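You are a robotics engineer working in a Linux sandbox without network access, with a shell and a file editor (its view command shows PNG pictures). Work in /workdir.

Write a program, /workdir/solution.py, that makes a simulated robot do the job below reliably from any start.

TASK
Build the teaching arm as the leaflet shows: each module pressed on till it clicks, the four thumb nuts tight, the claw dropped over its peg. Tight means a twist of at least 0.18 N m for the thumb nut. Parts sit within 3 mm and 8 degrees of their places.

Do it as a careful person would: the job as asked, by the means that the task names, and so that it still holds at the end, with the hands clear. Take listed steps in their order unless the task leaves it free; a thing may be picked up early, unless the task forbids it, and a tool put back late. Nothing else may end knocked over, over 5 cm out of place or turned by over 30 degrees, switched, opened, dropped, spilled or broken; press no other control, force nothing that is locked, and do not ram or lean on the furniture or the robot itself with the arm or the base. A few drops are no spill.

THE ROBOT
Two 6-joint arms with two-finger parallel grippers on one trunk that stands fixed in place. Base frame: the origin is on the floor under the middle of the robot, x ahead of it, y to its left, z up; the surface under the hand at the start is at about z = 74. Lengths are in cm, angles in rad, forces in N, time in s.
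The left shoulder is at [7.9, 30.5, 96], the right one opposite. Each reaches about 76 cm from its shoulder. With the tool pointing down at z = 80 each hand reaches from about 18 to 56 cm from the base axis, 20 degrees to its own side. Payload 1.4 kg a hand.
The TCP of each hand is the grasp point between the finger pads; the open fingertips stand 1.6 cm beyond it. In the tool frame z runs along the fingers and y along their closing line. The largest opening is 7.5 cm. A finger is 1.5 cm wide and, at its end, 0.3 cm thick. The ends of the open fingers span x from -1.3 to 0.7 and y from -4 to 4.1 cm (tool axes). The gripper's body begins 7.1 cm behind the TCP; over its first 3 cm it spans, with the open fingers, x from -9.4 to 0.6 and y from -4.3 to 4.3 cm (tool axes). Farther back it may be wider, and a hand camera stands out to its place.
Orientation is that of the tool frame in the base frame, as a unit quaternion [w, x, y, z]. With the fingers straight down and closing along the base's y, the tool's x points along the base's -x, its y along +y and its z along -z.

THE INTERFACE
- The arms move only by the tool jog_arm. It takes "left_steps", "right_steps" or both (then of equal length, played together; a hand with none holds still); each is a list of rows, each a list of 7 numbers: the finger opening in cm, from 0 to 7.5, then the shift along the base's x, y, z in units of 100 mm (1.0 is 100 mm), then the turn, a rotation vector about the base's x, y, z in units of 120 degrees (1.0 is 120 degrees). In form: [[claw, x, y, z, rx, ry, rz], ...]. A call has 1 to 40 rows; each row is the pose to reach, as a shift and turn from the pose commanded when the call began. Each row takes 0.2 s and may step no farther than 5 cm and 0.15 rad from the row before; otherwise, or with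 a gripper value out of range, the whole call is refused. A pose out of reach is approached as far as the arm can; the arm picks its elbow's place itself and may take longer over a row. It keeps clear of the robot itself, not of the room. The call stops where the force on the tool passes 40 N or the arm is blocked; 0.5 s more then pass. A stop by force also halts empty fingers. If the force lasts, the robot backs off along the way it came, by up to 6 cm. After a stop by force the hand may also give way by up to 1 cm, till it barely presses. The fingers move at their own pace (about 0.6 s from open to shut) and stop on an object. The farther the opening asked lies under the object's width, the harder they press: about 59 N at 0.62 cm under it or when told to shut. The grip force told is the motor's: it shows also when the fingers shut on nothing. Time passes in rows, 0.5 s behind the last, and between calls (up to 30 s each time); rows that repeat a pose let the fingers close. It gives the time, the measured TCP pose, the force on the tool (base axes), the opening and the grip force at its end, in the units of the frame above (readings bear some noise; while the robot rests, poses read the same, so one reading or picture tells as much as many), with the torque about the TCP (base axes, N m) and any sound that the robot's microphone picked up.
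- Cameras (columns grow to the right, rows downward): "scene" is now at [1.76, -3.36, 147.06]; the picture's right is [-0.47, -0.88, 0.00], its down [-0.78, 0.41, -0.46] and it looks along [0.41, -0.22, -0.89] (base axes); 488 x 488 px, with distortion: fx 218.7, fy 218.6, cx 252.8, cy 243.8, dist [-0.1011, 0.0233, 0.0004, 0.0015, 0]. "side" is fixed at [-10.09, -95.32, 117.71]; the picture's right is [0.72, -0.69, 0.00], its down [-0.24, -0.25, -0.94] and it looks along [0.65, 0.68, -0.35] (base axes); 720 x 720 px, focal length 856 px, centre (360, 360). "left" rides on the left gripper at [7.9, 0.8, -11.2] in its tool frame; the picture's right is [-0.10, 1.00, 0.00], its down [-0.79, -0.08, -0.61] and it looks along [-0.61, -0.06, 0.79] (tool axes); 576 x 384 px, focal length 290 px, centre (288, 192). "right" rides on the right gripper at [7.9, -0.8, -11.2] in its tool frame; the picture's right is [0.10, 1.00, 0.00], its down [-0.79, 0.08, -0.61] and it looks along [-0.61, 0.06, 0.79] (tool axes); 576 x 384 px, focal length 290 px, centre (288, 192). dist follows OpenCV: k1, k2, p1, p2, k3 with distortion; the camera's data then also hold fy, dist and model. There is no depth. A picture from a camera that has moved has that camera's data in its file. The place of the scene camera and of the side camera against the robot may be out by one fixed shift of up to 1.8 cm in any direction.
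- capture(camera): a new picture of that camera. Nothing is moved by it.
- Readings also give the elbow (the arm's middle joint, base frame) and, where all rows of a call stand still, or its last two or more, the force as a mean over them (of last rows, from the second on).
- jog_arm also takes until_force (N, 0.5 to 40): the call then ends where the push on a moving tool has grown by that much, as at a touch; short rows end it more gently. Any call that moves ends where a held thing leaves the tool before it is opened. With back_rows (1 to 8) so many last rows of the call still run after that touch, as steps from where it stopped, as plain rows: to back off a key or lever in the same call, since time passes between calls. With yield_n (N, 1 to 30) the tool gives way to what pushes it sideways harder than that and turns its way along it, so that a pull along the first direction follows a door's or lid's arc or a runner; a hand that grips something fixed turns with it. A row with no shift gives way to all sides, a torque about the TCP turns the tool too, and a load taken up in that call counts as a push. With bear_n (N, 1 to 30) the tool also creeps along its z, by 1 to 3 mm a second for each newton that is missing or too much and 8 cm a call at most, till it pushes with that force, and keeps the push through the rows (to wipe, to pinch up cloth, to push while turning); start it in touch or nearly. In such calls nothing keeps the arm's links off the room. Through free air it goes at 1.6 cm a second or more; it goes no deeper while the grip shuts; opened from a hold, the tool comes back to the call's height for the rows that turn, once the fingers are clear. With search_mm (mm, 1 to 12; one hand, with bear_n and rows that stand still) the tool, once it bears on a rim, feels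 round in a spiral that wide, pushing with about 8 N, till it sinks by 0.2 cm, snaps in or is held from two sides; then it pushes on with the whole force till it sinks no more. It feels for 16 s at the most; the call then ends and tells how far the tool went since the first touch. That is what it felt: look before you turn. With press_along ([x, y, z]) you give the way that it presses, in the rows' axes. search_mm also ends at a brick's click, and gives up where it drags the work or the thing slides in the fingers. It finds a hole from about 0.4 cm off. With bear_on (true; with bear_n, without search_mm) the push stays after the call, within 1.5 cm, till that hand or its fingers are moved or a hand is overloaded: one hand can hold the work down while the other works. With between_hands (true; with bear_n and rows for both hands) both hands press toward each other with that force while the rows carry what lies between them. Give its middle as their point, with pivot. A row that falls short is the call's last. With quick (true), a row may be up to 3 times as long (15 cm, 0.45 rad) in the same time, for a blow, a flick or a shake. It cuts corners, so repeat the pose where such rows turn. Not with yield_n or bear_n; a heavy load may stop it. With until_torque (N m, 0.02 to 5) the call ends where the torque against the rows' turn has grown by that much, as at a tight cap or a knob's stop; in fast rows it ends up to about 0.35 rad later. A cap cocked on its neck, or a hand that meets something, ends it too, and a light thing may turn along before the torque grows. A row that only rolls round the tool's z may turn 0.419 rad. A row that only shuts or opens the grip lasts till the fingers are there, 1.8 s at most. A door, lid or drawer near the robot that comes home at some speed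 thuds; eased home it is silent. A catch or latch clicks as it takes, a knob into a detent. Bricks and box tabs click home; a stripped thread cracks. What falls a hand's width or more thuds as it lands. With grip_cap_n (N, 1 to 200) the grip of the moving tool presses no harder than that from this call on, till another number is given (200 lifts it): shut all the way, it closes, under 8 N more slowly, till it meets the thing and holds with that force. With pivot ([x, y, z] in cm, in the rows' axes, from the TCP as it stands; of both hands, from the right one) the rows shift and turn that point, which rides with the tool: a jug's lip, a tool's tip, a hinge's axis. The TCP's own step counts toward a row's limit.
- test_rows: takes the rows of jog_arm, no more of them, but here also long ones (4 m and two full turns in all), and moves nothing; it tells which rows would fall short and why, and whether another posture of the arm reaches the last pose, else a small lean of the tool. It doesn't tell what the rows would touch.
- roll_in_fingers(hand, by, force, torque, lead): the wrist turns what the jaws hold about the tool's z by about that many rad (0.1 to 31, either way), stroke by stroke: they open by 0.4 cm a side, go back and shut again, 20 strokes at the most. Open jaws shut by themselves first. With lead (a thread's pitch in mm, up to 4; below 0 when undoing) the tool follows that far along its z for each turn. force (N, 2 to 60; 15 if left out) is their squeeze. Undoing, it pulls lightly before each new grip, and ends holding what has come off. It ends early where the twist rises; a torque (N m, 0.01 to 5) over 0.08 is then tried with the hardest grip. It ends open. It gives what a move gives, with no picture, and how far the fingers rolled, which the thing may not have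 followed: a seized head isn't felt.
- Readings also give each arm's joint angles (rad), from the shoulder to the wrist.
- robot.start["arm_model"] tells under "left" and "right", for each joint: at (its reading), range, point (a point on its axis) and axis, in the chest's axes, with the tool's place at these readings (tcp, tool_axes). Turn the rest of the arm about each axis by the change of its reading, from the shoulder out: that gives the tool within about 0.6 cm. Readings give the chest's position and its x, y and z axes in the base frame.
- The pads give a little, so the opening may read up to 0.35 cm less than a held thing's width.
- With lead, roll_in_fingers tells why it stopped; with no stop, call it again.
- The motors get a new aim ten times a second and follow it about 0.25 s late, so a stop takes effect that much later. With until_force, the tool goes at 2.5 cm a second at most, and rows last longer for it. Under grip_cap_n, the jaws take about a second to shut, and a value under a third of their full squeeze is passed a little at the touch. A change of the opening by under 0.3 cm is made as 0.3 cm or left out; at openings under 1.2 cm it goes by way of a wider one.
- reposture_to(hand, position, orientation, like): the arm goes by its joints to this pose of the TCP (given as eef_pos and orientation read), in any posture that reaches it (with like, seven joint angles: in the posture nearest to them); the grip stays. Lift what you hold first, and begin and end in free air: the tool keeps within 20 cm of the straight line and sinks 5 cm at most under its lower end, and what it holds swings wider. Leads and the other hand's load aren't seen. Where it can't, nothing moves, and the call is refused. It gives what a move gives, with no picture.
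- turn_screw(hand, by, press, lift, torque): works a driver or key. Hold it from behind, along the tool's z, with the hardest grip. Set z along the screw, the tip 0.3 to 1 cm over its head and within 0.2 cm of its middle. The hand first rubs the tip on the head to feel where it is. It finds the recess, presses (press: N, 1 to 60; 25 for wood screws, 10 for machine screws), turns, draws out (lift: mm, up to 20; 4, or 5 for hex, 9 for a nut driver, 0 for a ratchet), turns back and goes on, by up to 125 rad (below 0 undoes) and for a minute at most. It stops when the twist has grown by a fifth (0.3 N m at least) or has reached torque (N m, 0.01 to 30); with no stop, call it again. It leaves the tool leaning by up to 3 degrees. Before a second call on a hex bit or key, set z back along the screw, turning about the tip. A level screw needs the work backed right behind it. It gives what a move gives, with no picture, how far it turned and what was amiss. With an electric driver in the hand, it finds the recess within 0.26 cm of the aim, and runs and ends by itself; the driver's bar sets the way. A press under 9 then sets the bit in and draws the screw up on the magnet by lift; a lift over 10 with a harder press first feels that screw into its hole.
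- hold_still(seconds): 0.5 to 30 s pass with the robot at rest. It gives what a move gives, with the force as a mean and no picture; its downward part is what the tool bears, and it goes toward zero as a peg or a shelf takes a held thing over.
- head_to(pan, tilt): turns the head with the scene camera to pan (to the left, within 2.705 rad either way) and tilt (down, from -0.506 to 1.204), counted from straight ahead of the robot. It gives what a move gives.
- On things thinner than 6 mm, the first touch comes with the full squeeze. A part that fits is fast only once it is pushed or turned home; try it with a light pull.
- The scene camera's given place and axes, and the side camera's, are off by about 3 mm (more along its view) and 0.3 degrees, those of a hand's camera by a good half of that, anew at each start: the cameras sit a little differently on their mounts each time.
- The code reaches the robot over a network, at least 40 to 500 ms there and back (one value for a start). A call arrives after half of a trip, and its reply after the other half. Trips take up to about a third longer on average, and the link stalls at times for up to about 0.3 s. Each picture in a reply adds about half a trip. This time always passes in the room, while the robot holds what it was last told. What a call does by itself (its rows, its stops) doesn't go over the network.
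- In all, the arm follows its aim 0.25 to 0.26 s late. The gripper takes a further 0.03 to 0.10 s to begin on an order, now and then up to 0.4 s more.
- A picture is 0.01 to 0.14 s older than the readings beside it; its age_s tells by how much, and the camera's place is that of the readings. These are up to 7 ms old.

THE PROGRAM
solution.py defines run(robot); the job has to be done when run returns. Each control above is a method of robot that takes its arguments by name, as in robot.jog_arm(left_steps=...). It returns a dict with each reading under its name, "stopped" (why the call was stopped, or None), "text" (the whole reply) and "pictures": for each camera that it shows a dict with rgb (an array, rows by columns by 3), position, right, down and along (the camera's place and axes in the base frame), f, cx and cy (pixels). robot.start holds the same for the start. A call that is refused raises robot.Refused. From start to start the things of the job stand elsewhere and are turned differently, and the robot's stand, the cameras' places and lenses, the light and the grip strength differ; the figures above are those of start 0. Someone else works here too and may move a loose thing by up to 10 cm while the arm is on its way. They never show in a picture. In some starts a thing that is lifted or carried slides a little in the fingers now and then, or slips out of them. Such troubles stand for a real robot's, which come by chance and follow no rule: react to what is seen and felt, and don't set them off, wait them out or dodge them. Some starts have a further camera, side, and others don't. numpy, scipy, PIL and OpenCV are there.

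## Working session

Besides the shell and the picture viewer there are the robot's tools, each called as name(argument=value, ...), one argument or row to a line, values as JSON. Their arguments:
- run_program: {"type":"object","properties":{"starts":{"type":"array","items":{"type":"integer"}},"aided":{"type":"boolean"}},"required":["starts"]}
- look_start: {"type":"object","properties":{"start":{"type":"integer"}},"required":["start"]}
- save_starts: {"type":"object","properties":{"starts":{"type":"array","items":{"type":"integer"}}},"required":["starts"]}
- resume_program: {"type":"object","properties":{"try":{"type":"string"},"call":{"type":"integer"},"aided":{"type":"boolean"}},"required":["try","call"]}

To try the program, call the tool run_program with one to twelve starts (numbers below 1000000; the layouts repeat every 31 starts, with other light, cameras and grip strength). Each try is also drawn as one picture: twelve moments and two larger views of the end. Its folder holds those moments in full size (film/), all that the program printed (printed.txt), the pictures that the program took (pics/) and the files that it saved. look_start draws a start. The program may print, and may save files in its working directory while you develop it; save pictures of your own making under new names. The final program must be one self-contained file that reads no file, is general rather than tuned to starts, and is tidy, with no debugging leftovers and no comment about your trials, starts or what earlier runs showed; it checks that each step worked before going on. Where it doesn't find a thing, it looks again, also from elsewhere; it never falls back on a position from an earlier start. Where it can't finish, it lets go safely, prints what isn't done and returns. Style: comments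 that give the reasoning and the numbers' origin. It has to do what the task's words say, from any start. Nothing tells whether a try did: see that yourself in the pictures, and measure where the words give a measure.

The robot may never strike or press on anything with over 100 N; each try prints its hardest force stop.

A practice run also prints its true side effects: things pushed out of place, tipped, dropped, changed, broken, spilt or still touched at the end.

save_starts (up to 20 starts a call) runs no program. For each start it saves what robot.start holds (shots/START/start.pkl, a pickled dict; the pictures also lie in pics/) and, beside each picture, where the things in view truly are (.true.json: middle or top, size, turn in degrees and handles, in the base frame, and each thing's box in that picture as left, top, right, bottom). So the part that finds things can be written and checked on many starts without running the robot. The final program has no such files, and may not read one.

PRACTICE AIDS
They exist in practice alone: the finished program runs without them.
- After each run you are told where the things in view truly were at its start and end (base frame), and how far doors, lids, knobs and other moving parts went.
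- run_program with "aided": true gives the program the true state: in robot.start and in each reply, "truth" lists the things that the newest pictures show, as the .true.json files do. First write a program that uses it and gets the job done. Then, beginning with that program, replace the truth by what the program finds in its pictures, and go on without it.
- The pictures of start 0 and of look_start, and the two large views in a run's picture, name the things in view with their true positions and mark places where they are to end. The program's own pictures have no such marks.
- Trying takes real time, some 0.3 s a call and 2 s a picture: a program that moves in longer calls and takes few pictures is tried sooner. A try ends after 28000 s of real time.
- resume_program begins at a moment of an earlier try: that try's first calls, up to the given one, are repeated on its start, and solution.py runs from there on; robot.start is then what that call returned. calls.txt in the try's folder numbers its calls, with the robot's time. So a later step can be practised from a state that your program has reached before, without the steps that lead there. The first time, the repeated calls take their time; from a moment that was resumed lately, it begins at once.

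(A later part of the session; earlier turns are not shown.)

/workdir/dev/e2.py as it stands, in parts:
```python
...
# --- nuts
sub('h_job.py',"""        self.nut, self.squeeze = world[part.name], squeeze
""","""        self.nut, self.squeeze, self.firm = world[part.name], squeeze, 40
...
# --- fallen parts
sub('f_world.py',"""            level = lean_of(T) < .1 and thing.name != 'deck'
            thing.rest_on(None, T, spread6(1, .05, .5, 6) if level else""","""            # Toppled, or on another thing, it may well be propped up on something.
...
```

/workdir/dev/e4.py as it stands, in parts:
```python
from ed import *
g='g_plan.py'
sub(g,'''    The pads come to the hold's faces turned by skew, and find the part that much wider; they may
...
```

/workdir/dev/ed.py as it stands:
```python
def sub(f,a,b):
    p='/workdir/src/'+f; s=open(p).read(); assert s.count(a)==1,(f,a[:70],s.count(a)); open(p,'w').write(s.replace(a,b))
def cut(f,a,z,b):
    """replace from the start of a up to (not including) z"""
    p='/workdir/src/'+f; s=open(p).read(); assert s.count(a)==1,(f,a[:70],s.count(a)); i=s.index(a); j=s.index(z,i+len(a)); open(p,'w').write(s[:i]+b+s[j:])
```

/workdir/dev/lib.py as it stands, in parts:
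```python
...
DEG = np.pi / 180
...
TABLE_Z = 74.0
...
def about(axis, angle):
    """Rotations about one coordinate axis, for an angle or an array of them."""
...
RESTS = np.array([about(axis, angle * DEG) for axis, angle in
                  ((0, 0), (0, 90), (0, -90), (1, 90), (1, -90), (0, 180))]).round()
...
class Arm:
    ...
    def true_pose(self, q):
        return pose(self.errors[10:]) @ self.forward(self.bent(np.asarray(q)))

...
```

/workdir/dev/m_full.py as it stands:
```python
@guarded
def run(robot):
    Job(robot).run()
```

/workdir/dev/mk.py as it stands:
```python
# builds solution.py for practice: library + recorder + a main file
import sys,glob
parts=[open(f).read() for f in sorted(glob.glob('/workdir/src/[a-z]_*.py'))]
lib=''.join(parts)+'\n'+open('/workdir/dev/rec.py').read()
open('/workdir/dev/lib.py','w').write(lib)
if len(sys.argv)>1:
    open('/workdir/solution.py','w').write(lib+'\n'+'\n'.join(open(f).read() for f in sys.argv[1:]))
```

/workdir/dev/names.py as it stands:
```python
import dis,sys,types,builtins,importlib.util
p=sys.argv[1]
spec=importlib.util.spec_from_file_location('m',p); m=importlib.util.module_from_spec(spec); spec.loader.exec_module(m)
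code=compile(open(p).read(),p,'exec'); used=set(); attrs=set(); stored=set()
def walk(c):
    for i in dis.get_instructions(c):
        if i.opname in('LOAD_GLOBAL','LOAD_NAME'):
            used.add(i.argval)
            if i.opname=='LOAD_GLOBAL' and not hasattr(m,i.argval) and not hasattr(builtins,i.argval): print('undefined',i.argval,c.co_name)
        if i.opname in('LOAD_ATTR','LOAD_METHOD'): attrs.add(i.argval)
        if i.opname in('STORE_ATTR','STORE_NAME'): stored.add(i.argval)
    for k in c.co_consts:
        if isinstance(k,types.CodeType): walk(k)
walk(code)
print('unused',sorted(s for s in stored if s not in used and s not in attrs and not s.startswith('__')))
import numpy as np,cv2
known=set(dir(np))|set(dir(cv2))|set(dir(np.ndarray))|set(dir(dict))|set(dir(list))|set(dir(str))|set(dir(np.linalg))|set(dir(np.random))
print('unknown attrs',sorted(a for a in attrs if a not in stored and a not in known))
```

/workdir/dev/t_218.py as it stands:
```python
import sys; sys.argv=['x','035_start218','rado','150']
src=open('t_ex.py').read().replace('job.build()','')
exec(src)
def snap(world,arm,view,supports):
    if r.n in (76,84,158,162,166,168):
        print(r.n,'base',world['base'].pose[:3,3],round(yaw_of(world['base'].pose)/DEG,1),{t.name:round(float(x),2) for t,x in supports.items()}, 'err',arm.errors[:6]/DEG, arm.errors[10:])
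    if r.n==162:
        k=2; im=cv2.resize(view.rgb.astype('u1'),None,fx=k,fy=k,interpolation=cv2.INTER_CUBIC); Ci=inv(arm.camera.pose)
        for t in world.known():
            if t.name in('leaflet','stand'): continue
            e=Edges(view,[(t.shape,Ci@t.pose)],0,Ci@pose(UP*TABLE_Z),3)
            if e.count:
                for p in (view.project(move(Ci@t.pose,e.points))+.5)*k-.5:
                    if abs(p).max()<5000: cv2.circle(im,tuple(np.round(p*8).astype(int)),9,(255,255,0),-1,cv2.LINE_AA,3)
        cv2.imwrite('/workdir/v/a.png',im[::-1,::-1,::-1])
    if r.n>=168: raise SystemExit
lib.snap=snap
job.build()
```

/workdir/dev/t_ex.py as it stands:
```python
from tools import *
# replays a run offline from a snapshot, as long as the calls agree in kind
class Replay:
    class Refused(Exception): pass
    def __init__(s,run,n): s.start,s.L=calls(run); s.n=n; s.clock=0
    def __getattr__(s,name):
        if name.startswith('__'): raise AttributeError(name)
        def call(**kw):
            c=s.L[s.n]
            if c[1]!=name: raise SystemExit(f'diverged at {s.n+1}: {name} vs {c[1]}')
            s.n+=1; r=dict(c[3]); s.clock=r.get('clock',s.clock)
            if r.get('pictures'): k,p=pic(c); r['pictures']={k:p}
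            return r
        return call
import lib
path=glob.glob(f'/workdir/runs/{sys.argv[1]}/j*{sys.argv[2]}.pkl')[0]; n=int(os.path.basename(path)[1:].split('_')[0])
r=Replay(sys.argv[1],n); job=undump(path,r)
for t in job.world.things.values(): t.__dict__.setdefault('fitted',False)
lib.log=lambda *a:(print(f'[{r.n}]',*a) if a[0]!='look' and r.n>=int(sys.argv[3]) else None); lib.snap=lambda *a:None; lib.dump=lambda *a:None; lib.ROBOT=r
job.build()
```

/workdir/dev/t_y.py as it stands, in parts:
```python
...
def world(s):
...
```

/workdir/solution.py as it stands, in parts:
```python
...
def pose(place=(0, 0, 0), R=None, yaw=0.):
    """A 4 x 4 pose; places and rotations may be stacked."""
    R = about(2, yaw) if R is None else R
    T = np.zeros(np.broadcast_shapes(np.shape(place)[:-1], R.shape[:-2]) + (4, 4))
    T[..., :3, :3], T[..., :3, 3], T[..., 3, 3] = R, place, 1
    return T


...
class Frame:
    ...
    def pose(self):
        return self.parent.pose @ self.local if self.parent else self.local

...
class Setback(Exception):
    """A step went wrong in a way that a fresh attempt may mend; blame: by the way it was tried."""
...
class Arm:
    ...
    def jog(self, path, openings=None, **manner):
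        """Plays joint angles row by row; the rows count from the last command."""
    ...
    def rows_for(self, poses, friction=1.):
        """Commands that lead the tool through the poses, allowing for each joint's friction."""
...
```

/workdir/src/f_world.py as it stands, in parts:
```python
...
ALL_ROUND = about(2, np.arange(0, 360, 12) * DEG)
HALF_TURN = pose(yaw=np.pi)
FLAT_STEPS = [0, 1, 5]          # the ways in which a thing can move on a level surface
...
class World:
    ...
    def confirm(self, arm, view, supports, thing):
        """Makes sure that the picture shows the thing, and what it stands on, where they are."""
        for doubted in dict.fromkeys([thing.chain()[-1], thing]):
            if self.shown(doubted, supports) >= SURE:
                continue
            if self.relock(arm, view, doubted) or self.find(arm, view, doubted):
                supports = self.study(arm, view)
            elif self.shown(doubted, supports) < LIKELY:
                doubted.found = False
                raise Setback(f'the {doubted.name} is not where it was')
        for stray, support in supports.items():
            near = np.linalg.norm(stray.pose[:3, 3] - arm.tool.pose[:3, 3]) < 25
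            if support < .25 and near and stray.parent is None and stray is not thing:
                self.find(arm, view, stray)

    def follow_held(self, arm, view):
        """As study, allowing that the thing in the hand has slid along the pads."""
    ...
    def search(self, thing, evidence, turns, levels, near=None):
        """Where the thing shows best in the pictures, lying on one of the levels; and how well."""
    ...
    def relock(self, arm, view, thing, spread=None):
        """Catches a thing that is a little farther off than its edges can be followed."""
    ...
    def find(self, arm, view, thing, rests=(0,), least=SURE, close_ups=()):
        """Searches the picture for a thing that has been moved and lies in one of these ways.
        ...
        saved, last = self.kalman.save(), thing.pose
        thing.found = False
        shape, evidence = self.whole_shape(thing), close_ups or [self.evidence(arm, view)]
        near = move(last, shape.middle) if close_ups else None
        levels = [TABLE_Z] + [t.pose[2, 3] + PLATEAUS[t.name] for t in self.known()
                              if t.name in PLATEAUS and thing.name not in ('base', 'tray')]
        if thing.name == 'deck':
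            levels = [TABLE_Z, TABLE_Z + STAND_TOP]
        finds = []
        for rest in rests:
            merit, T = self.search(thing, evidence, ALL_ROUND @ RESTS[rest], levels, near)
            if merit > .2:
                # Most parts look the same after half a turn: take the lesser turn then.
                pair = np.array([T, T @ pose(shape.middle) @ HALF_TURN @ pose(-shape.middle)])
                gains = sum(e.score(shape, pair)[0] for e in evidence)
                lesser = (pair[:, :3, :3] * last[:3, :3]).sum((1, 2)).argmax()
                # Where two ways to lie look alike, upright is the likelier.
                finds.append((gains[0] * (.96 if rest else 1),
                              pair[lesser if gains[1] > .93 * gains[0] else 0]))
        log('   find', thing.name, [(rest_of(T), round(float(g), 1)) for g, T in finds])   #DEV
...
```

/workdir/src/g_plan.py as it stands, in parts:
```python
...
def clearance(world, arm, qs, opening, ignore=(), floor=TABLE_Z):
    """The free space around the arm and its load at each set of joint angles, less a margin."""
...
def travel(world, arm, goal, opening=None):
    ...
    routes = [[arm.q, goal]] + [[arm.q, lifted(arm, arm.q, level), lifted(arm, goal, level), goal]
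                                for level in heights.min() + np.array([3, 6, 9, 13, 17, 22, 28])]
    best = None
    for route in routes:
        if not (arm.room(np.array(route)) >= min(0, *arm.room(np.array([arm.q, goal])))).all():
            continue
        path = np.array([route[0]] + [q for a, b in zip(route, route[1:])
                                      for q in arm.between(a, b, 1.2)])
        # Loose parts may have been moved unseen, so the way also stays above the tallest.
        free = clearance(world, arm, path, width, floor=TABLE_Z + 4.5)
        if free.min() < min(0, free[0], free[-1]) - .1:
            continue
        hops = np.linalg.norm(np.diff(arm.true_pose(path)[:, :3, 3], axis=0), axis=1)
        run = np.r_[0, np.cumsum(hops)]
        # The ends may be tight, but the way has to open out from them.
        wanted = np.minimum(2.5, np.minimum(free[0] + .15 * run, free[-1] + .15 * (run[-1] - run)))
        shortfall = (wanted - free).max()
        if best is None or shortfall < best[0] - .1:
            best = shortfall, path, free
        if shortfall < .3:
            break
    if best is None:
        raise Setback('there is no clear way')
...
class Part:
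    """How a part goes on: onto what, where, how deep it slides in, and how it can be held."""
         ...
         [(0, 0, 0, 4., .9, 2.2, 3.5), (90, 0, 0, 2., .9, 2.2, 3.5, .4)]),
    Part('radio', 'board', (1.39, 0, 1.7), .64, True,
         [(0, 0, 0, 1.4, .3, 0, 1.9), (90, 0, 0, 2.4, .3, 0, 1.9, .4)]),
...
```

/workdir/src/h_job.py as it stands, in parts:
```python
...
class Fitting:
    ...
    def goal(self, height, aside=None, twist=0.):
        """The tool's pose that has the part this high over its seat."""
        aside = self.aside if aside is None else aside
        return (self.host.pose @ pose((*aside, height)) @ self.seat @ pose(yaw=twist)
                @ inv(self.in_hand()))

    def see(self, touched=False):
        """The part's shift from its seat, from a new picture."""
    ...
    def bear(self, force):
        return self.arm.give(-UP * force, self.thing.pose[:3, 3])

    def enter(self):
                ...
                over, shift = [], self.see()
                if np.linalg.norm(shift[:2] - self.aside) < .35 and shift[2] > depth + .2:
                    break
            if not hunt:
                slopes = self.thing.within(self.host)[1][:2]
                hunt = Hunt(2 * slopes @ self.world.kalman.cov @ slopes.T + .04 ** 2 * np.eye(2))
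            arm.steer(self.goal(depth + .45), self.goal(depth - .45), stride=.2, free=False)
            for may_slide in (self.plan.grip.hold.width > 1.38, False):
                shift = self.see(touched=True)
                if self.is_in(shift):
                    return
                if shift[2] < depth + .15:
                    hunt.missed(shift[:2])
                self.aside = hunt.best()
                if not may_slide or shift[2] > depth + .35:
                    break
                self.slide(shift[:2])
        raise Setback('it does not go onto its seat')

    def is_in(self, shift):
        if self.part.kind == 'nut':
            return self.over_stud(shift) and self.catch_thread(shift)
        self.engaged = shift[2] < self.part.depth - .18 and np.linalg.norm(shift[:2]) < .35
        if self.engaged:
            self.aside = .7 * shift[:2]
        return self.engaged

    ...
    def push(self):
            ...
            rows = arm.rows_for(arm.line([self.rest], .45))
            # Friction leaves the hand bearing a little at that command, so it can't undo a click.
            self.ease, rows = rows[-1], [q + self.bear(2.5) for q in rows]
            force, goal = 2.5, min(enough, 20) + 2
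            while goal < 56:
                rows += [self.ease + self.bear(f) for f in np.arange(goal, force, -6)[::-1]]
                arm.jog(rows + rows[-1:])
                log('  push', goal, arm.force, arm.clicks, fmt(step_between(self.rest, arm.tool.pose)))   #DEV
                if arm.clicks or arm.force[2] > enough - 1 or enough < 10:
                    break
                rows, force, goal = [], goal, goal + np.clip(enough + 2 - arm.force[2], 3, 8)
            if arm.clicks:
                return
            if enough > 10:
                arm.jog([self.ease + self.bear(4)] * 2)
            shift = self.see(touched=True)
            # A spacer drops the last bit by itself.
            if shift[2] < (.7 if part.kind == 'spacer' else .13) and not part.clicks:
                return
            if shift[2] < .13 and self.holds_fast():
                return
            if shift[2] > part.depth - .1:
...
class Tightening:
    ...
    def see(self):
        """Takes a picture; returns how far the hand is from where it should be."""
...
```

```bash
cd /workdir; grep -h "  push " runs/03[035]_*/log.txt | python -c "
import sys,re,numpy as np
z=[float(re.search(r'\(([-\d.]+) ([-\d.]+) ([-\d.]+)',l).group(3)) for l in sys.stdin]
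print(len(z),np.sort(z)[:60])"
cd dev; python - <<'E'
from ed import *
sub('g_plan.py','''        # Loose parts may have been moved unseen, so the way also stays above the tallest.
        free = clearance(world, arm, path, width, floor=TABLE_Z + 4.5)
        if free.min() < min(0, free[0], free[-1]) - .1:
            continue
        hops = np.linalg.norm(np.diff(arm.true_pose(path)[:, :3, 3], axis=0), axis=1)
        run = np.r_[0, np.cumsum(hops)]
''','''        # Loose parts may have been moved unseen, so the way should also stay above the tallest.
        free = np.transpose([clearance(world, arm, path, width, floor=TABLE_Z + tallest)
                             for tallest in (0, 4.5)])
        if (free < np.minimum(0, free[[0, -1]].min(0)) - .1).any():
            continue
        hops = np.linalg.norm(np.diff(arm.true_pose(path)[:, :3, 3], axis=0), axis=1)
        run = np.r_[0, np.cumsum(hops)][:, None]
''')
sub('f_world.py','''        finds = []
        for rest in rests:
            merit, T = self.search(thing, evidence, ALL_ROUND @ RESTS[rest], levels, near)
''','''        # A part of the base may look like its other end, but a shove turns it only so far.
        turns = SHOVED @ last[:3, :3] if thing.name == 'base' else ALL_ROUND
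        finds = []
        for rest in rests:
            merit, T = self.search(thing, evidence, turns @ RESTS[rest], levels, near)
''')
sub('f_world.py','''HALF_TURN =''','''SHOVED = about(2, np.arange(-48, 49, 8) * DEG)
HALF_TURN =''')
sub('f_world.py','''            if support < .25 and near and stray.parent is None and stray is not thing:
                self.find(arm, view, stray)
''','''            if support < .25 and near and stray.parent is None and stray is not thing:
                if not self.relock(arm, view, stray):
                    self.find(arm, view, stray)
''')
E
sed -n 1,196p ../src/d_belief.py | grep -n "def save" -A16
```

```text
618 [-3.23 -3.22 -3.21 -3.08 -3.07 -3.05 -2.98 -2.96 -2.84 -2.65 -2.31 -2.23
 -2.09 -1.85 -1.83 -1.81 -1.8  -1.78 -1.74 -1.59 -1.59 -1.58 -1.46 -1.3
 -1.25 -1.23 -1.2  -1.19 -1.17 -1.16 -1.15 -1.14 -1.12 -1.09 -1.07 -1.07
 -1.05 -1.04 -1.04 -1.04 -1.04 -1.04 -1.03 -1.03 -1.03 -1.03 -1.02 -1.02
 -1.02 -1.02 -1.02 -1.01 -1.01 -1.01 -1.   -1.   -0.99 -0.99 -0.98 -0.98]
50:    def save(self):
51-        return self.cov.copy(), [dict(vars(member)) for member in self.members]
52-
53-    def restore(self, saved):
54-        """Takes back a guess that the picture did not bear out."""
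55-        self.cov = saved[0].copy()
56-        for member, state in zip(self.members, saved[1]):
57-            vars(member).update(state)
58-
59-
60-class Frame:
61-    """An uncertain pose within a parent frame (None: the robot's base frame)."""
62-
63-    def __init__(self, kalman, parent, local, spread):
64-        self.kalman, self.parent, self.local = kalman, parent, local
65-        kalman.enrol(self, spread)
66-
```

```bash
cd /workdir; grep "  push " runs/03[035]_*/log.txt | python -c "
import sys,re,numpy as np
for l in sys.stdin:
    z=float(re.search(r'\(([-\d.]+) ([-\d.]+) ([-\d.]+)',l).group(3))
    if z<-1.15: print(l.strip()[5:140])"
```

```text
030_start159/log.txt:[754 1571s]   push 30.0 [-5.  -2.9 21.8] 0 (-0.20 -0.36 -1.46|-1.5 1.5 -0.2)
030_start159/log.txt:[755 1573s]   push 38.0 [-0.7  0.2 31.2] 1 (-0.31 -0.35 -1.81|-1.6 1.7 -0.2)
030_start171/log.txt:[858 1780s]   push 22 [-4.1 -0.4 22. ] 1 (-0.24 -0.23 -1.23|-1.1 0.8 -0.4)
030_start172/log.txt:[718 1281s]   push 30.0 [-0.6 -0.4 24.4] 1 (-0.37 -0.22 -1.30|-0.8 1.5 0.1)
030_start178/log.txt:[763 1692s]   push 22 [-4.4 -0.8 25.2] 1 (-0.42 0.32 -1.19|1.2 1.3 -0.1)
030_start178/log.txt:[787 1742s]   push 30.0 [-4.3 -0.7 22.2] 1 (-0.33 -0.30 -1.80|-1.1 1.7 -0.0)
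030_start182/log.txt:[671 1188s]   push 30.0 [-3.1  0.7 25.5] 1 (-0.30 -0.26 -1.78|-1.8 0.9 0.3)
033_start203/log.txt:[780 1510s]   push 30.0 [-5.7 -3.7 23.3] 1 (-0.29 -0.20 -1.83|-1.3 1.2 0.1)
033_start211/log.txt:[816 1389s]   push 30.0 [-5.8 -3.6 23.2] 1 (-0.28 -0.21 -1.59|-1.5 1.7 0.2)
033_start211/log.txt:[839 1427s]   push 22 [-6.3  3.2 22.5] 1 (-0.25 0.16 -1.20|1.9 1.2 -0.2)
033_start214/log.txt:[672 1329s]   push 30.0 [-1.2 -0.2 25.1] 1 (-0.45 -0.22 -1.59|-1.0 1.9 0.3)
035_start218/log.txt:[197 339s]   push 22 [0.4 0.8 1.8] 0 (-1.96 1.25 -2.09|3.3 4.6 -0.3)
035_start218/log.txt:[198 341s]   push 30.0 [-5.6  3.6  1.1] 0 (-2.14 1.28 -2.65|3.2 5.0 -0.1)
035_start218/log.txt:[199 342s]   push 38.0 [-4.2  3.5  6.8] 0 (-2.32 1.43 -2.98|3.3 5.5 0.0)
035_start218/log.txt:[200 343s]   push 46.0 [-2.4  0.1 14. ] 0 (-2.35 1.50 -3.08|3.5 5.3 -0.0)
035_start218/log.txt:[201 345s]   push 54.0 [-3.1  1.8 21.5] 0 (-2.40 1.50 -3.22|3.6 5.5 -0.0)
035_start218/log.txt:[207 356s]   push 22 [-0.3  0.2  2.3] 0 (-1.64 1.13 -1.58|2.7 3.7 -0.2)
035_start218/log.txt:[208 357s]   push 30.0 [-3.5  2.4  2.3] 0 (-2.10 1.29 -2.31|3.0 4.8 -0.1)
035_start218/log.txt:[209 358s]   push 38.0 [0.4 0.6 2.1] 0 (-2.63 1.53 -2.84|3.3 5.8 -0.0)
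035_start218/log.txt:[210 360s]   push 46.0 [ 1.4 -0.7 11.1] 0 (-2.65 1.57 -3.05|3.6 6.0 0.1)
035_start218/log.txt:[211 361s]   push 54.0 [-0.8 -0.2 18.1] 0 (-2.66 1.65 -3.21|4.0 5.7 0.1)
035_start218/log.txt:[217 372s]   push 22 [-0.2  0.3  2.7] 0 (-1.70 1.10 -1.74|2.6 3.6 -0.1)
035_start218/log.txt:[218 374s]   push 30.0 [-1.1  1.   2.8] 0 (-1.95 1.11 -2.23|2.6 4.5 -0.1)
035_start218/log.txt:[219 375s]   push 38.0 [-3.8  2.9  0.6] 0 (-2.48 1.43 -2.96|3.4 5.6 0.0)
035_start218/log.txt:[220 376s]   push 46.0 [-2.2  2.1  8.3] 0 (-2.47 1.47 -3.07|3.4 5.8 -0.0)
035_start218/log.txt:[221 378s]   push 54.0 [-0.5 -0.5 17.6] 0 (-2.47 1.56 -3.23|3.5 5.7 0.0)
035_start219/log.txt:[732 1262s]   push 30.0 [-2.9  1.3 22.7] 1 (-0.33 0.01 -1.25|0.9 2.0 -0.3)
035_start233/log.txt:[865 1556s]   push 22 [-3.9  1.1 22.7] 1 (-0.16 0.23 -1.17|1.1 0.9 -0.0)
035_start236/log.txt:[683 1170s]   push 30.0 [-3.9 -2.4 22.4] 1 (-0.32 -0.21 -1.16|-1.1 1.4 -0.1)
035_start240/log.txt:[907 1547s]   push 30.0 [-4.   0.  25.2] 1 (-0.28 -0.24 -1.85|-1.4 2.0 0.1)
```

```bash
cd /workdir/dev; python - <<'E'
from ed import *
sub('h_job.py','''                if arm.clicks or arm.force[2] > enough - 1 or enough < 10:
                    break
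''','''                if arm.clicks or arm.force[2] > enough - 1 or enough < 10:
                    break
                if arm.force[2] < 8 and arm.tool.pose[2, 3] < self.rest[2, 3] - 1.2:
                    self.engaged = self.world['base'].found = False
                    raise Setback('there is nothing under it')
''')
sub('h_job.py','''                shift = self.see(touched=True)
                if self.is_in(shift):
                    return
''','''                shift = self.see(touched=True)
                if self.part.clicks and -.18 <= shift[2] - depth < -.05:
                    # A push fit can hold it up just inside the socket, where it looks as on the rim.
                    rows = arm.rows_for([self.goal(depth - .45, .7 * shift[:2])])
                    arm.jog([rows[0] + self.bear(6)] * 2)
                    shift = self.see(touched=True)
                if self.is_in(shift):
                    return
''')
sub('g_plan.py',"Part('radio', 'board', (1.39, 0, 1.7), .64,","Part('radio', 'board', (1.39, 0, 1.7), .7,")
E
python mk.py m_full.py; python names.py /workdir/solution.py; python t_218.py 2>&1 | tail -3 | cut -c1-200; grep -c "stopover" ../runs/03[035]_*/log.txt | awk -F: '{s+=$2} END {print s, NR}'
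```

```text
unused ['blame', 'io', 'merit', 'persistent_id', 'persistent_load', 'spread', 'undump']
unknown attrs ['Pickler', 'Unpickler', '__traceback__', '_getframe', 'boss', 'cache', 'closing', 'co_name', 'equations', 'extract_tb', 'f_code', 'flush', 'format_exc', 'groupby', 'jog_arm', 'lineno', 'makedirs', 'namedtuple', 'process_time', 'product', 'release', 'spare', 'spin', 'top', 'x', 'y']
84 base [ 51.71 -13.41  74.  ] -81.1 {'base': 0.79, 'deck': 0.76, 'board': 0.75, 'battery': 0.82, 'radio': 0.76, 'disc': 0.85, 'forearm': 0.74, 'shoulder': 0.81, 'servo': 0.77} err [-1.37 -0.81 -0.13 
diverged at 96: jog_arm vs capture
26 36
```

```bash
cd /workdir/dev; sed -i 's/^lib.snap=snap/lib.snap=snap; lib.PARTS[3].depth=.64; lib.PARTS[3].clicks=False/; s/if r.n>=168: raise SystemExit/if r.n>=169: raise SystemExit/' t_218.py; cat >> t_218.py <<'E'
E
sed -i 's/^job.build()/_j=lib.Arm.jog\ndef jog(s,path,*a,**k):\n    if r.n==160: print(np.round(s.true_pose(np.array(path))[:,:3,3],1).T)\n    return _j(s,path,*a,**k)\nlib.Arm.jog=jog\njob.build()/' t_218.py; python t_218.py 2>&1 | tail -16 | cut -c1-220
```

```text
[156]   see enter T (-0.00 -0.30 0.72|-0.2 -0.1 0.1) F [ 2.5  0.3 12.4] aim [0.02 0.06] ray [-0.04  0.72 -0.7 ]
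158 base [ 51.72 -13.4   74.  ] -81.2 {'base': 0.79, 'deck': 0.8, 'board': 0.75, 'battery': 0.85, 'radio': 0.74, 'disc': 0.85, 'forearm': 0.73, 'shoulder': 0.78, 'servo': 0.79} err [-1.36 -0.77 -0.42  1.46 -0.79 -1.83] [
[158]   see enter T (-0.01 -0.29 0.74|-0.4 0.2 0.1) F [2.7 0.4 9. ] aim [0.02 0.06] ray [-0.05  0.71 -0.7 ]
radio: it does not go onto its seat
[159] SETBACK radio it does not go onto its seat | fit:2535 set_on:2511 run:2066 enter:1956
[[ 55.1  55.1  55.1  54.4  53.7  52.1  49.4  47.5  45.5  43.4  41.2  37.9  36.7  36.8  36.9  36.9  36.9  36.8  36.7  36.7]
 [-21.  -21.  -21.  -20.3 -19.6 -18.4 -16.7 -15.8 -15.  -14.4 -14.  -13.6 -13.5 -13.5 -13.4 -13.4 -13.4 -13.5 -13.5 -13.5]
 [ 82.4  83.3  84.3  84.5  84.6  84.8  85.   85.1  85.1  85.   84.8  84.5  84.3  83.3  82.3  81.3  80.3  79.3  78.3  78.3]]
162 base [ 51.71 -13.4   74.  ] -81.2 {'base': 0.21, 'board': 0.24, 'battery': 0.24, 'radio': 0.77, 'forearm': 0.26} err [-1.35 -0.73 -0.34  1.53 -0.8  -1.83] [ 0.2   0.06 -0.24]
[164]   down -0.1 [-3.5 -1.1 12.3] 2.1
166 base [ 51.68 -13.43  74.  ] -81.2 {'base': 0.31, 'board': 0.31, 'battery': 0.35, 'radio': 0.78, 'disc': 0.18, 'forearm': 0.17, 'servo': 0.25, 'nut 1': 0.84} err [-1.35 -0.68 -0.2   1.56 -0.83 -1.82] [ 0.18  0.   -0.2
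[166] ===== radio right 90 15 cost 0.1 3.8 2.8
168 base [ 51.7  -13.44  74.  ] -81.2 {'base': 0.18, 'tray': 0.79, 'board': 0.06, 'battery': 0.11, 'radio': 0.77, 'disc': 0.78, 'forearm': 0.73, 'servo': 0.21, 'nut 1': 0.83} err [-1.34 -0.68 -0.19  1.59 -0.83 -1.82] [ 0
168 base [ 50.4  -12.76  74.  ] -84.1 {'base': 0.75, 'tray': 0.79, 'board': 0.75, 'battery': 0.83, 'radio': 0.76, 'disc': 0.77, 'forearm': 0.69, 'servo': 0.82, 'nut 1': 0.83} err [-1.37 -0.64 -0.24  1.56 -0.8  -1.82] [ 0
[168]    guess base 0.83 [ 50.4  -12.76  74.  ] 0 -84
[168]   approach (0.69 0.46 -4.20|-0.3 0.1 0.5) moved (-0.02 0.02 0.00|-0.0 -0.0 0.0)
```

```bash
cd /workdir; cp -r src old/src_036
```

```text
(no output)
```

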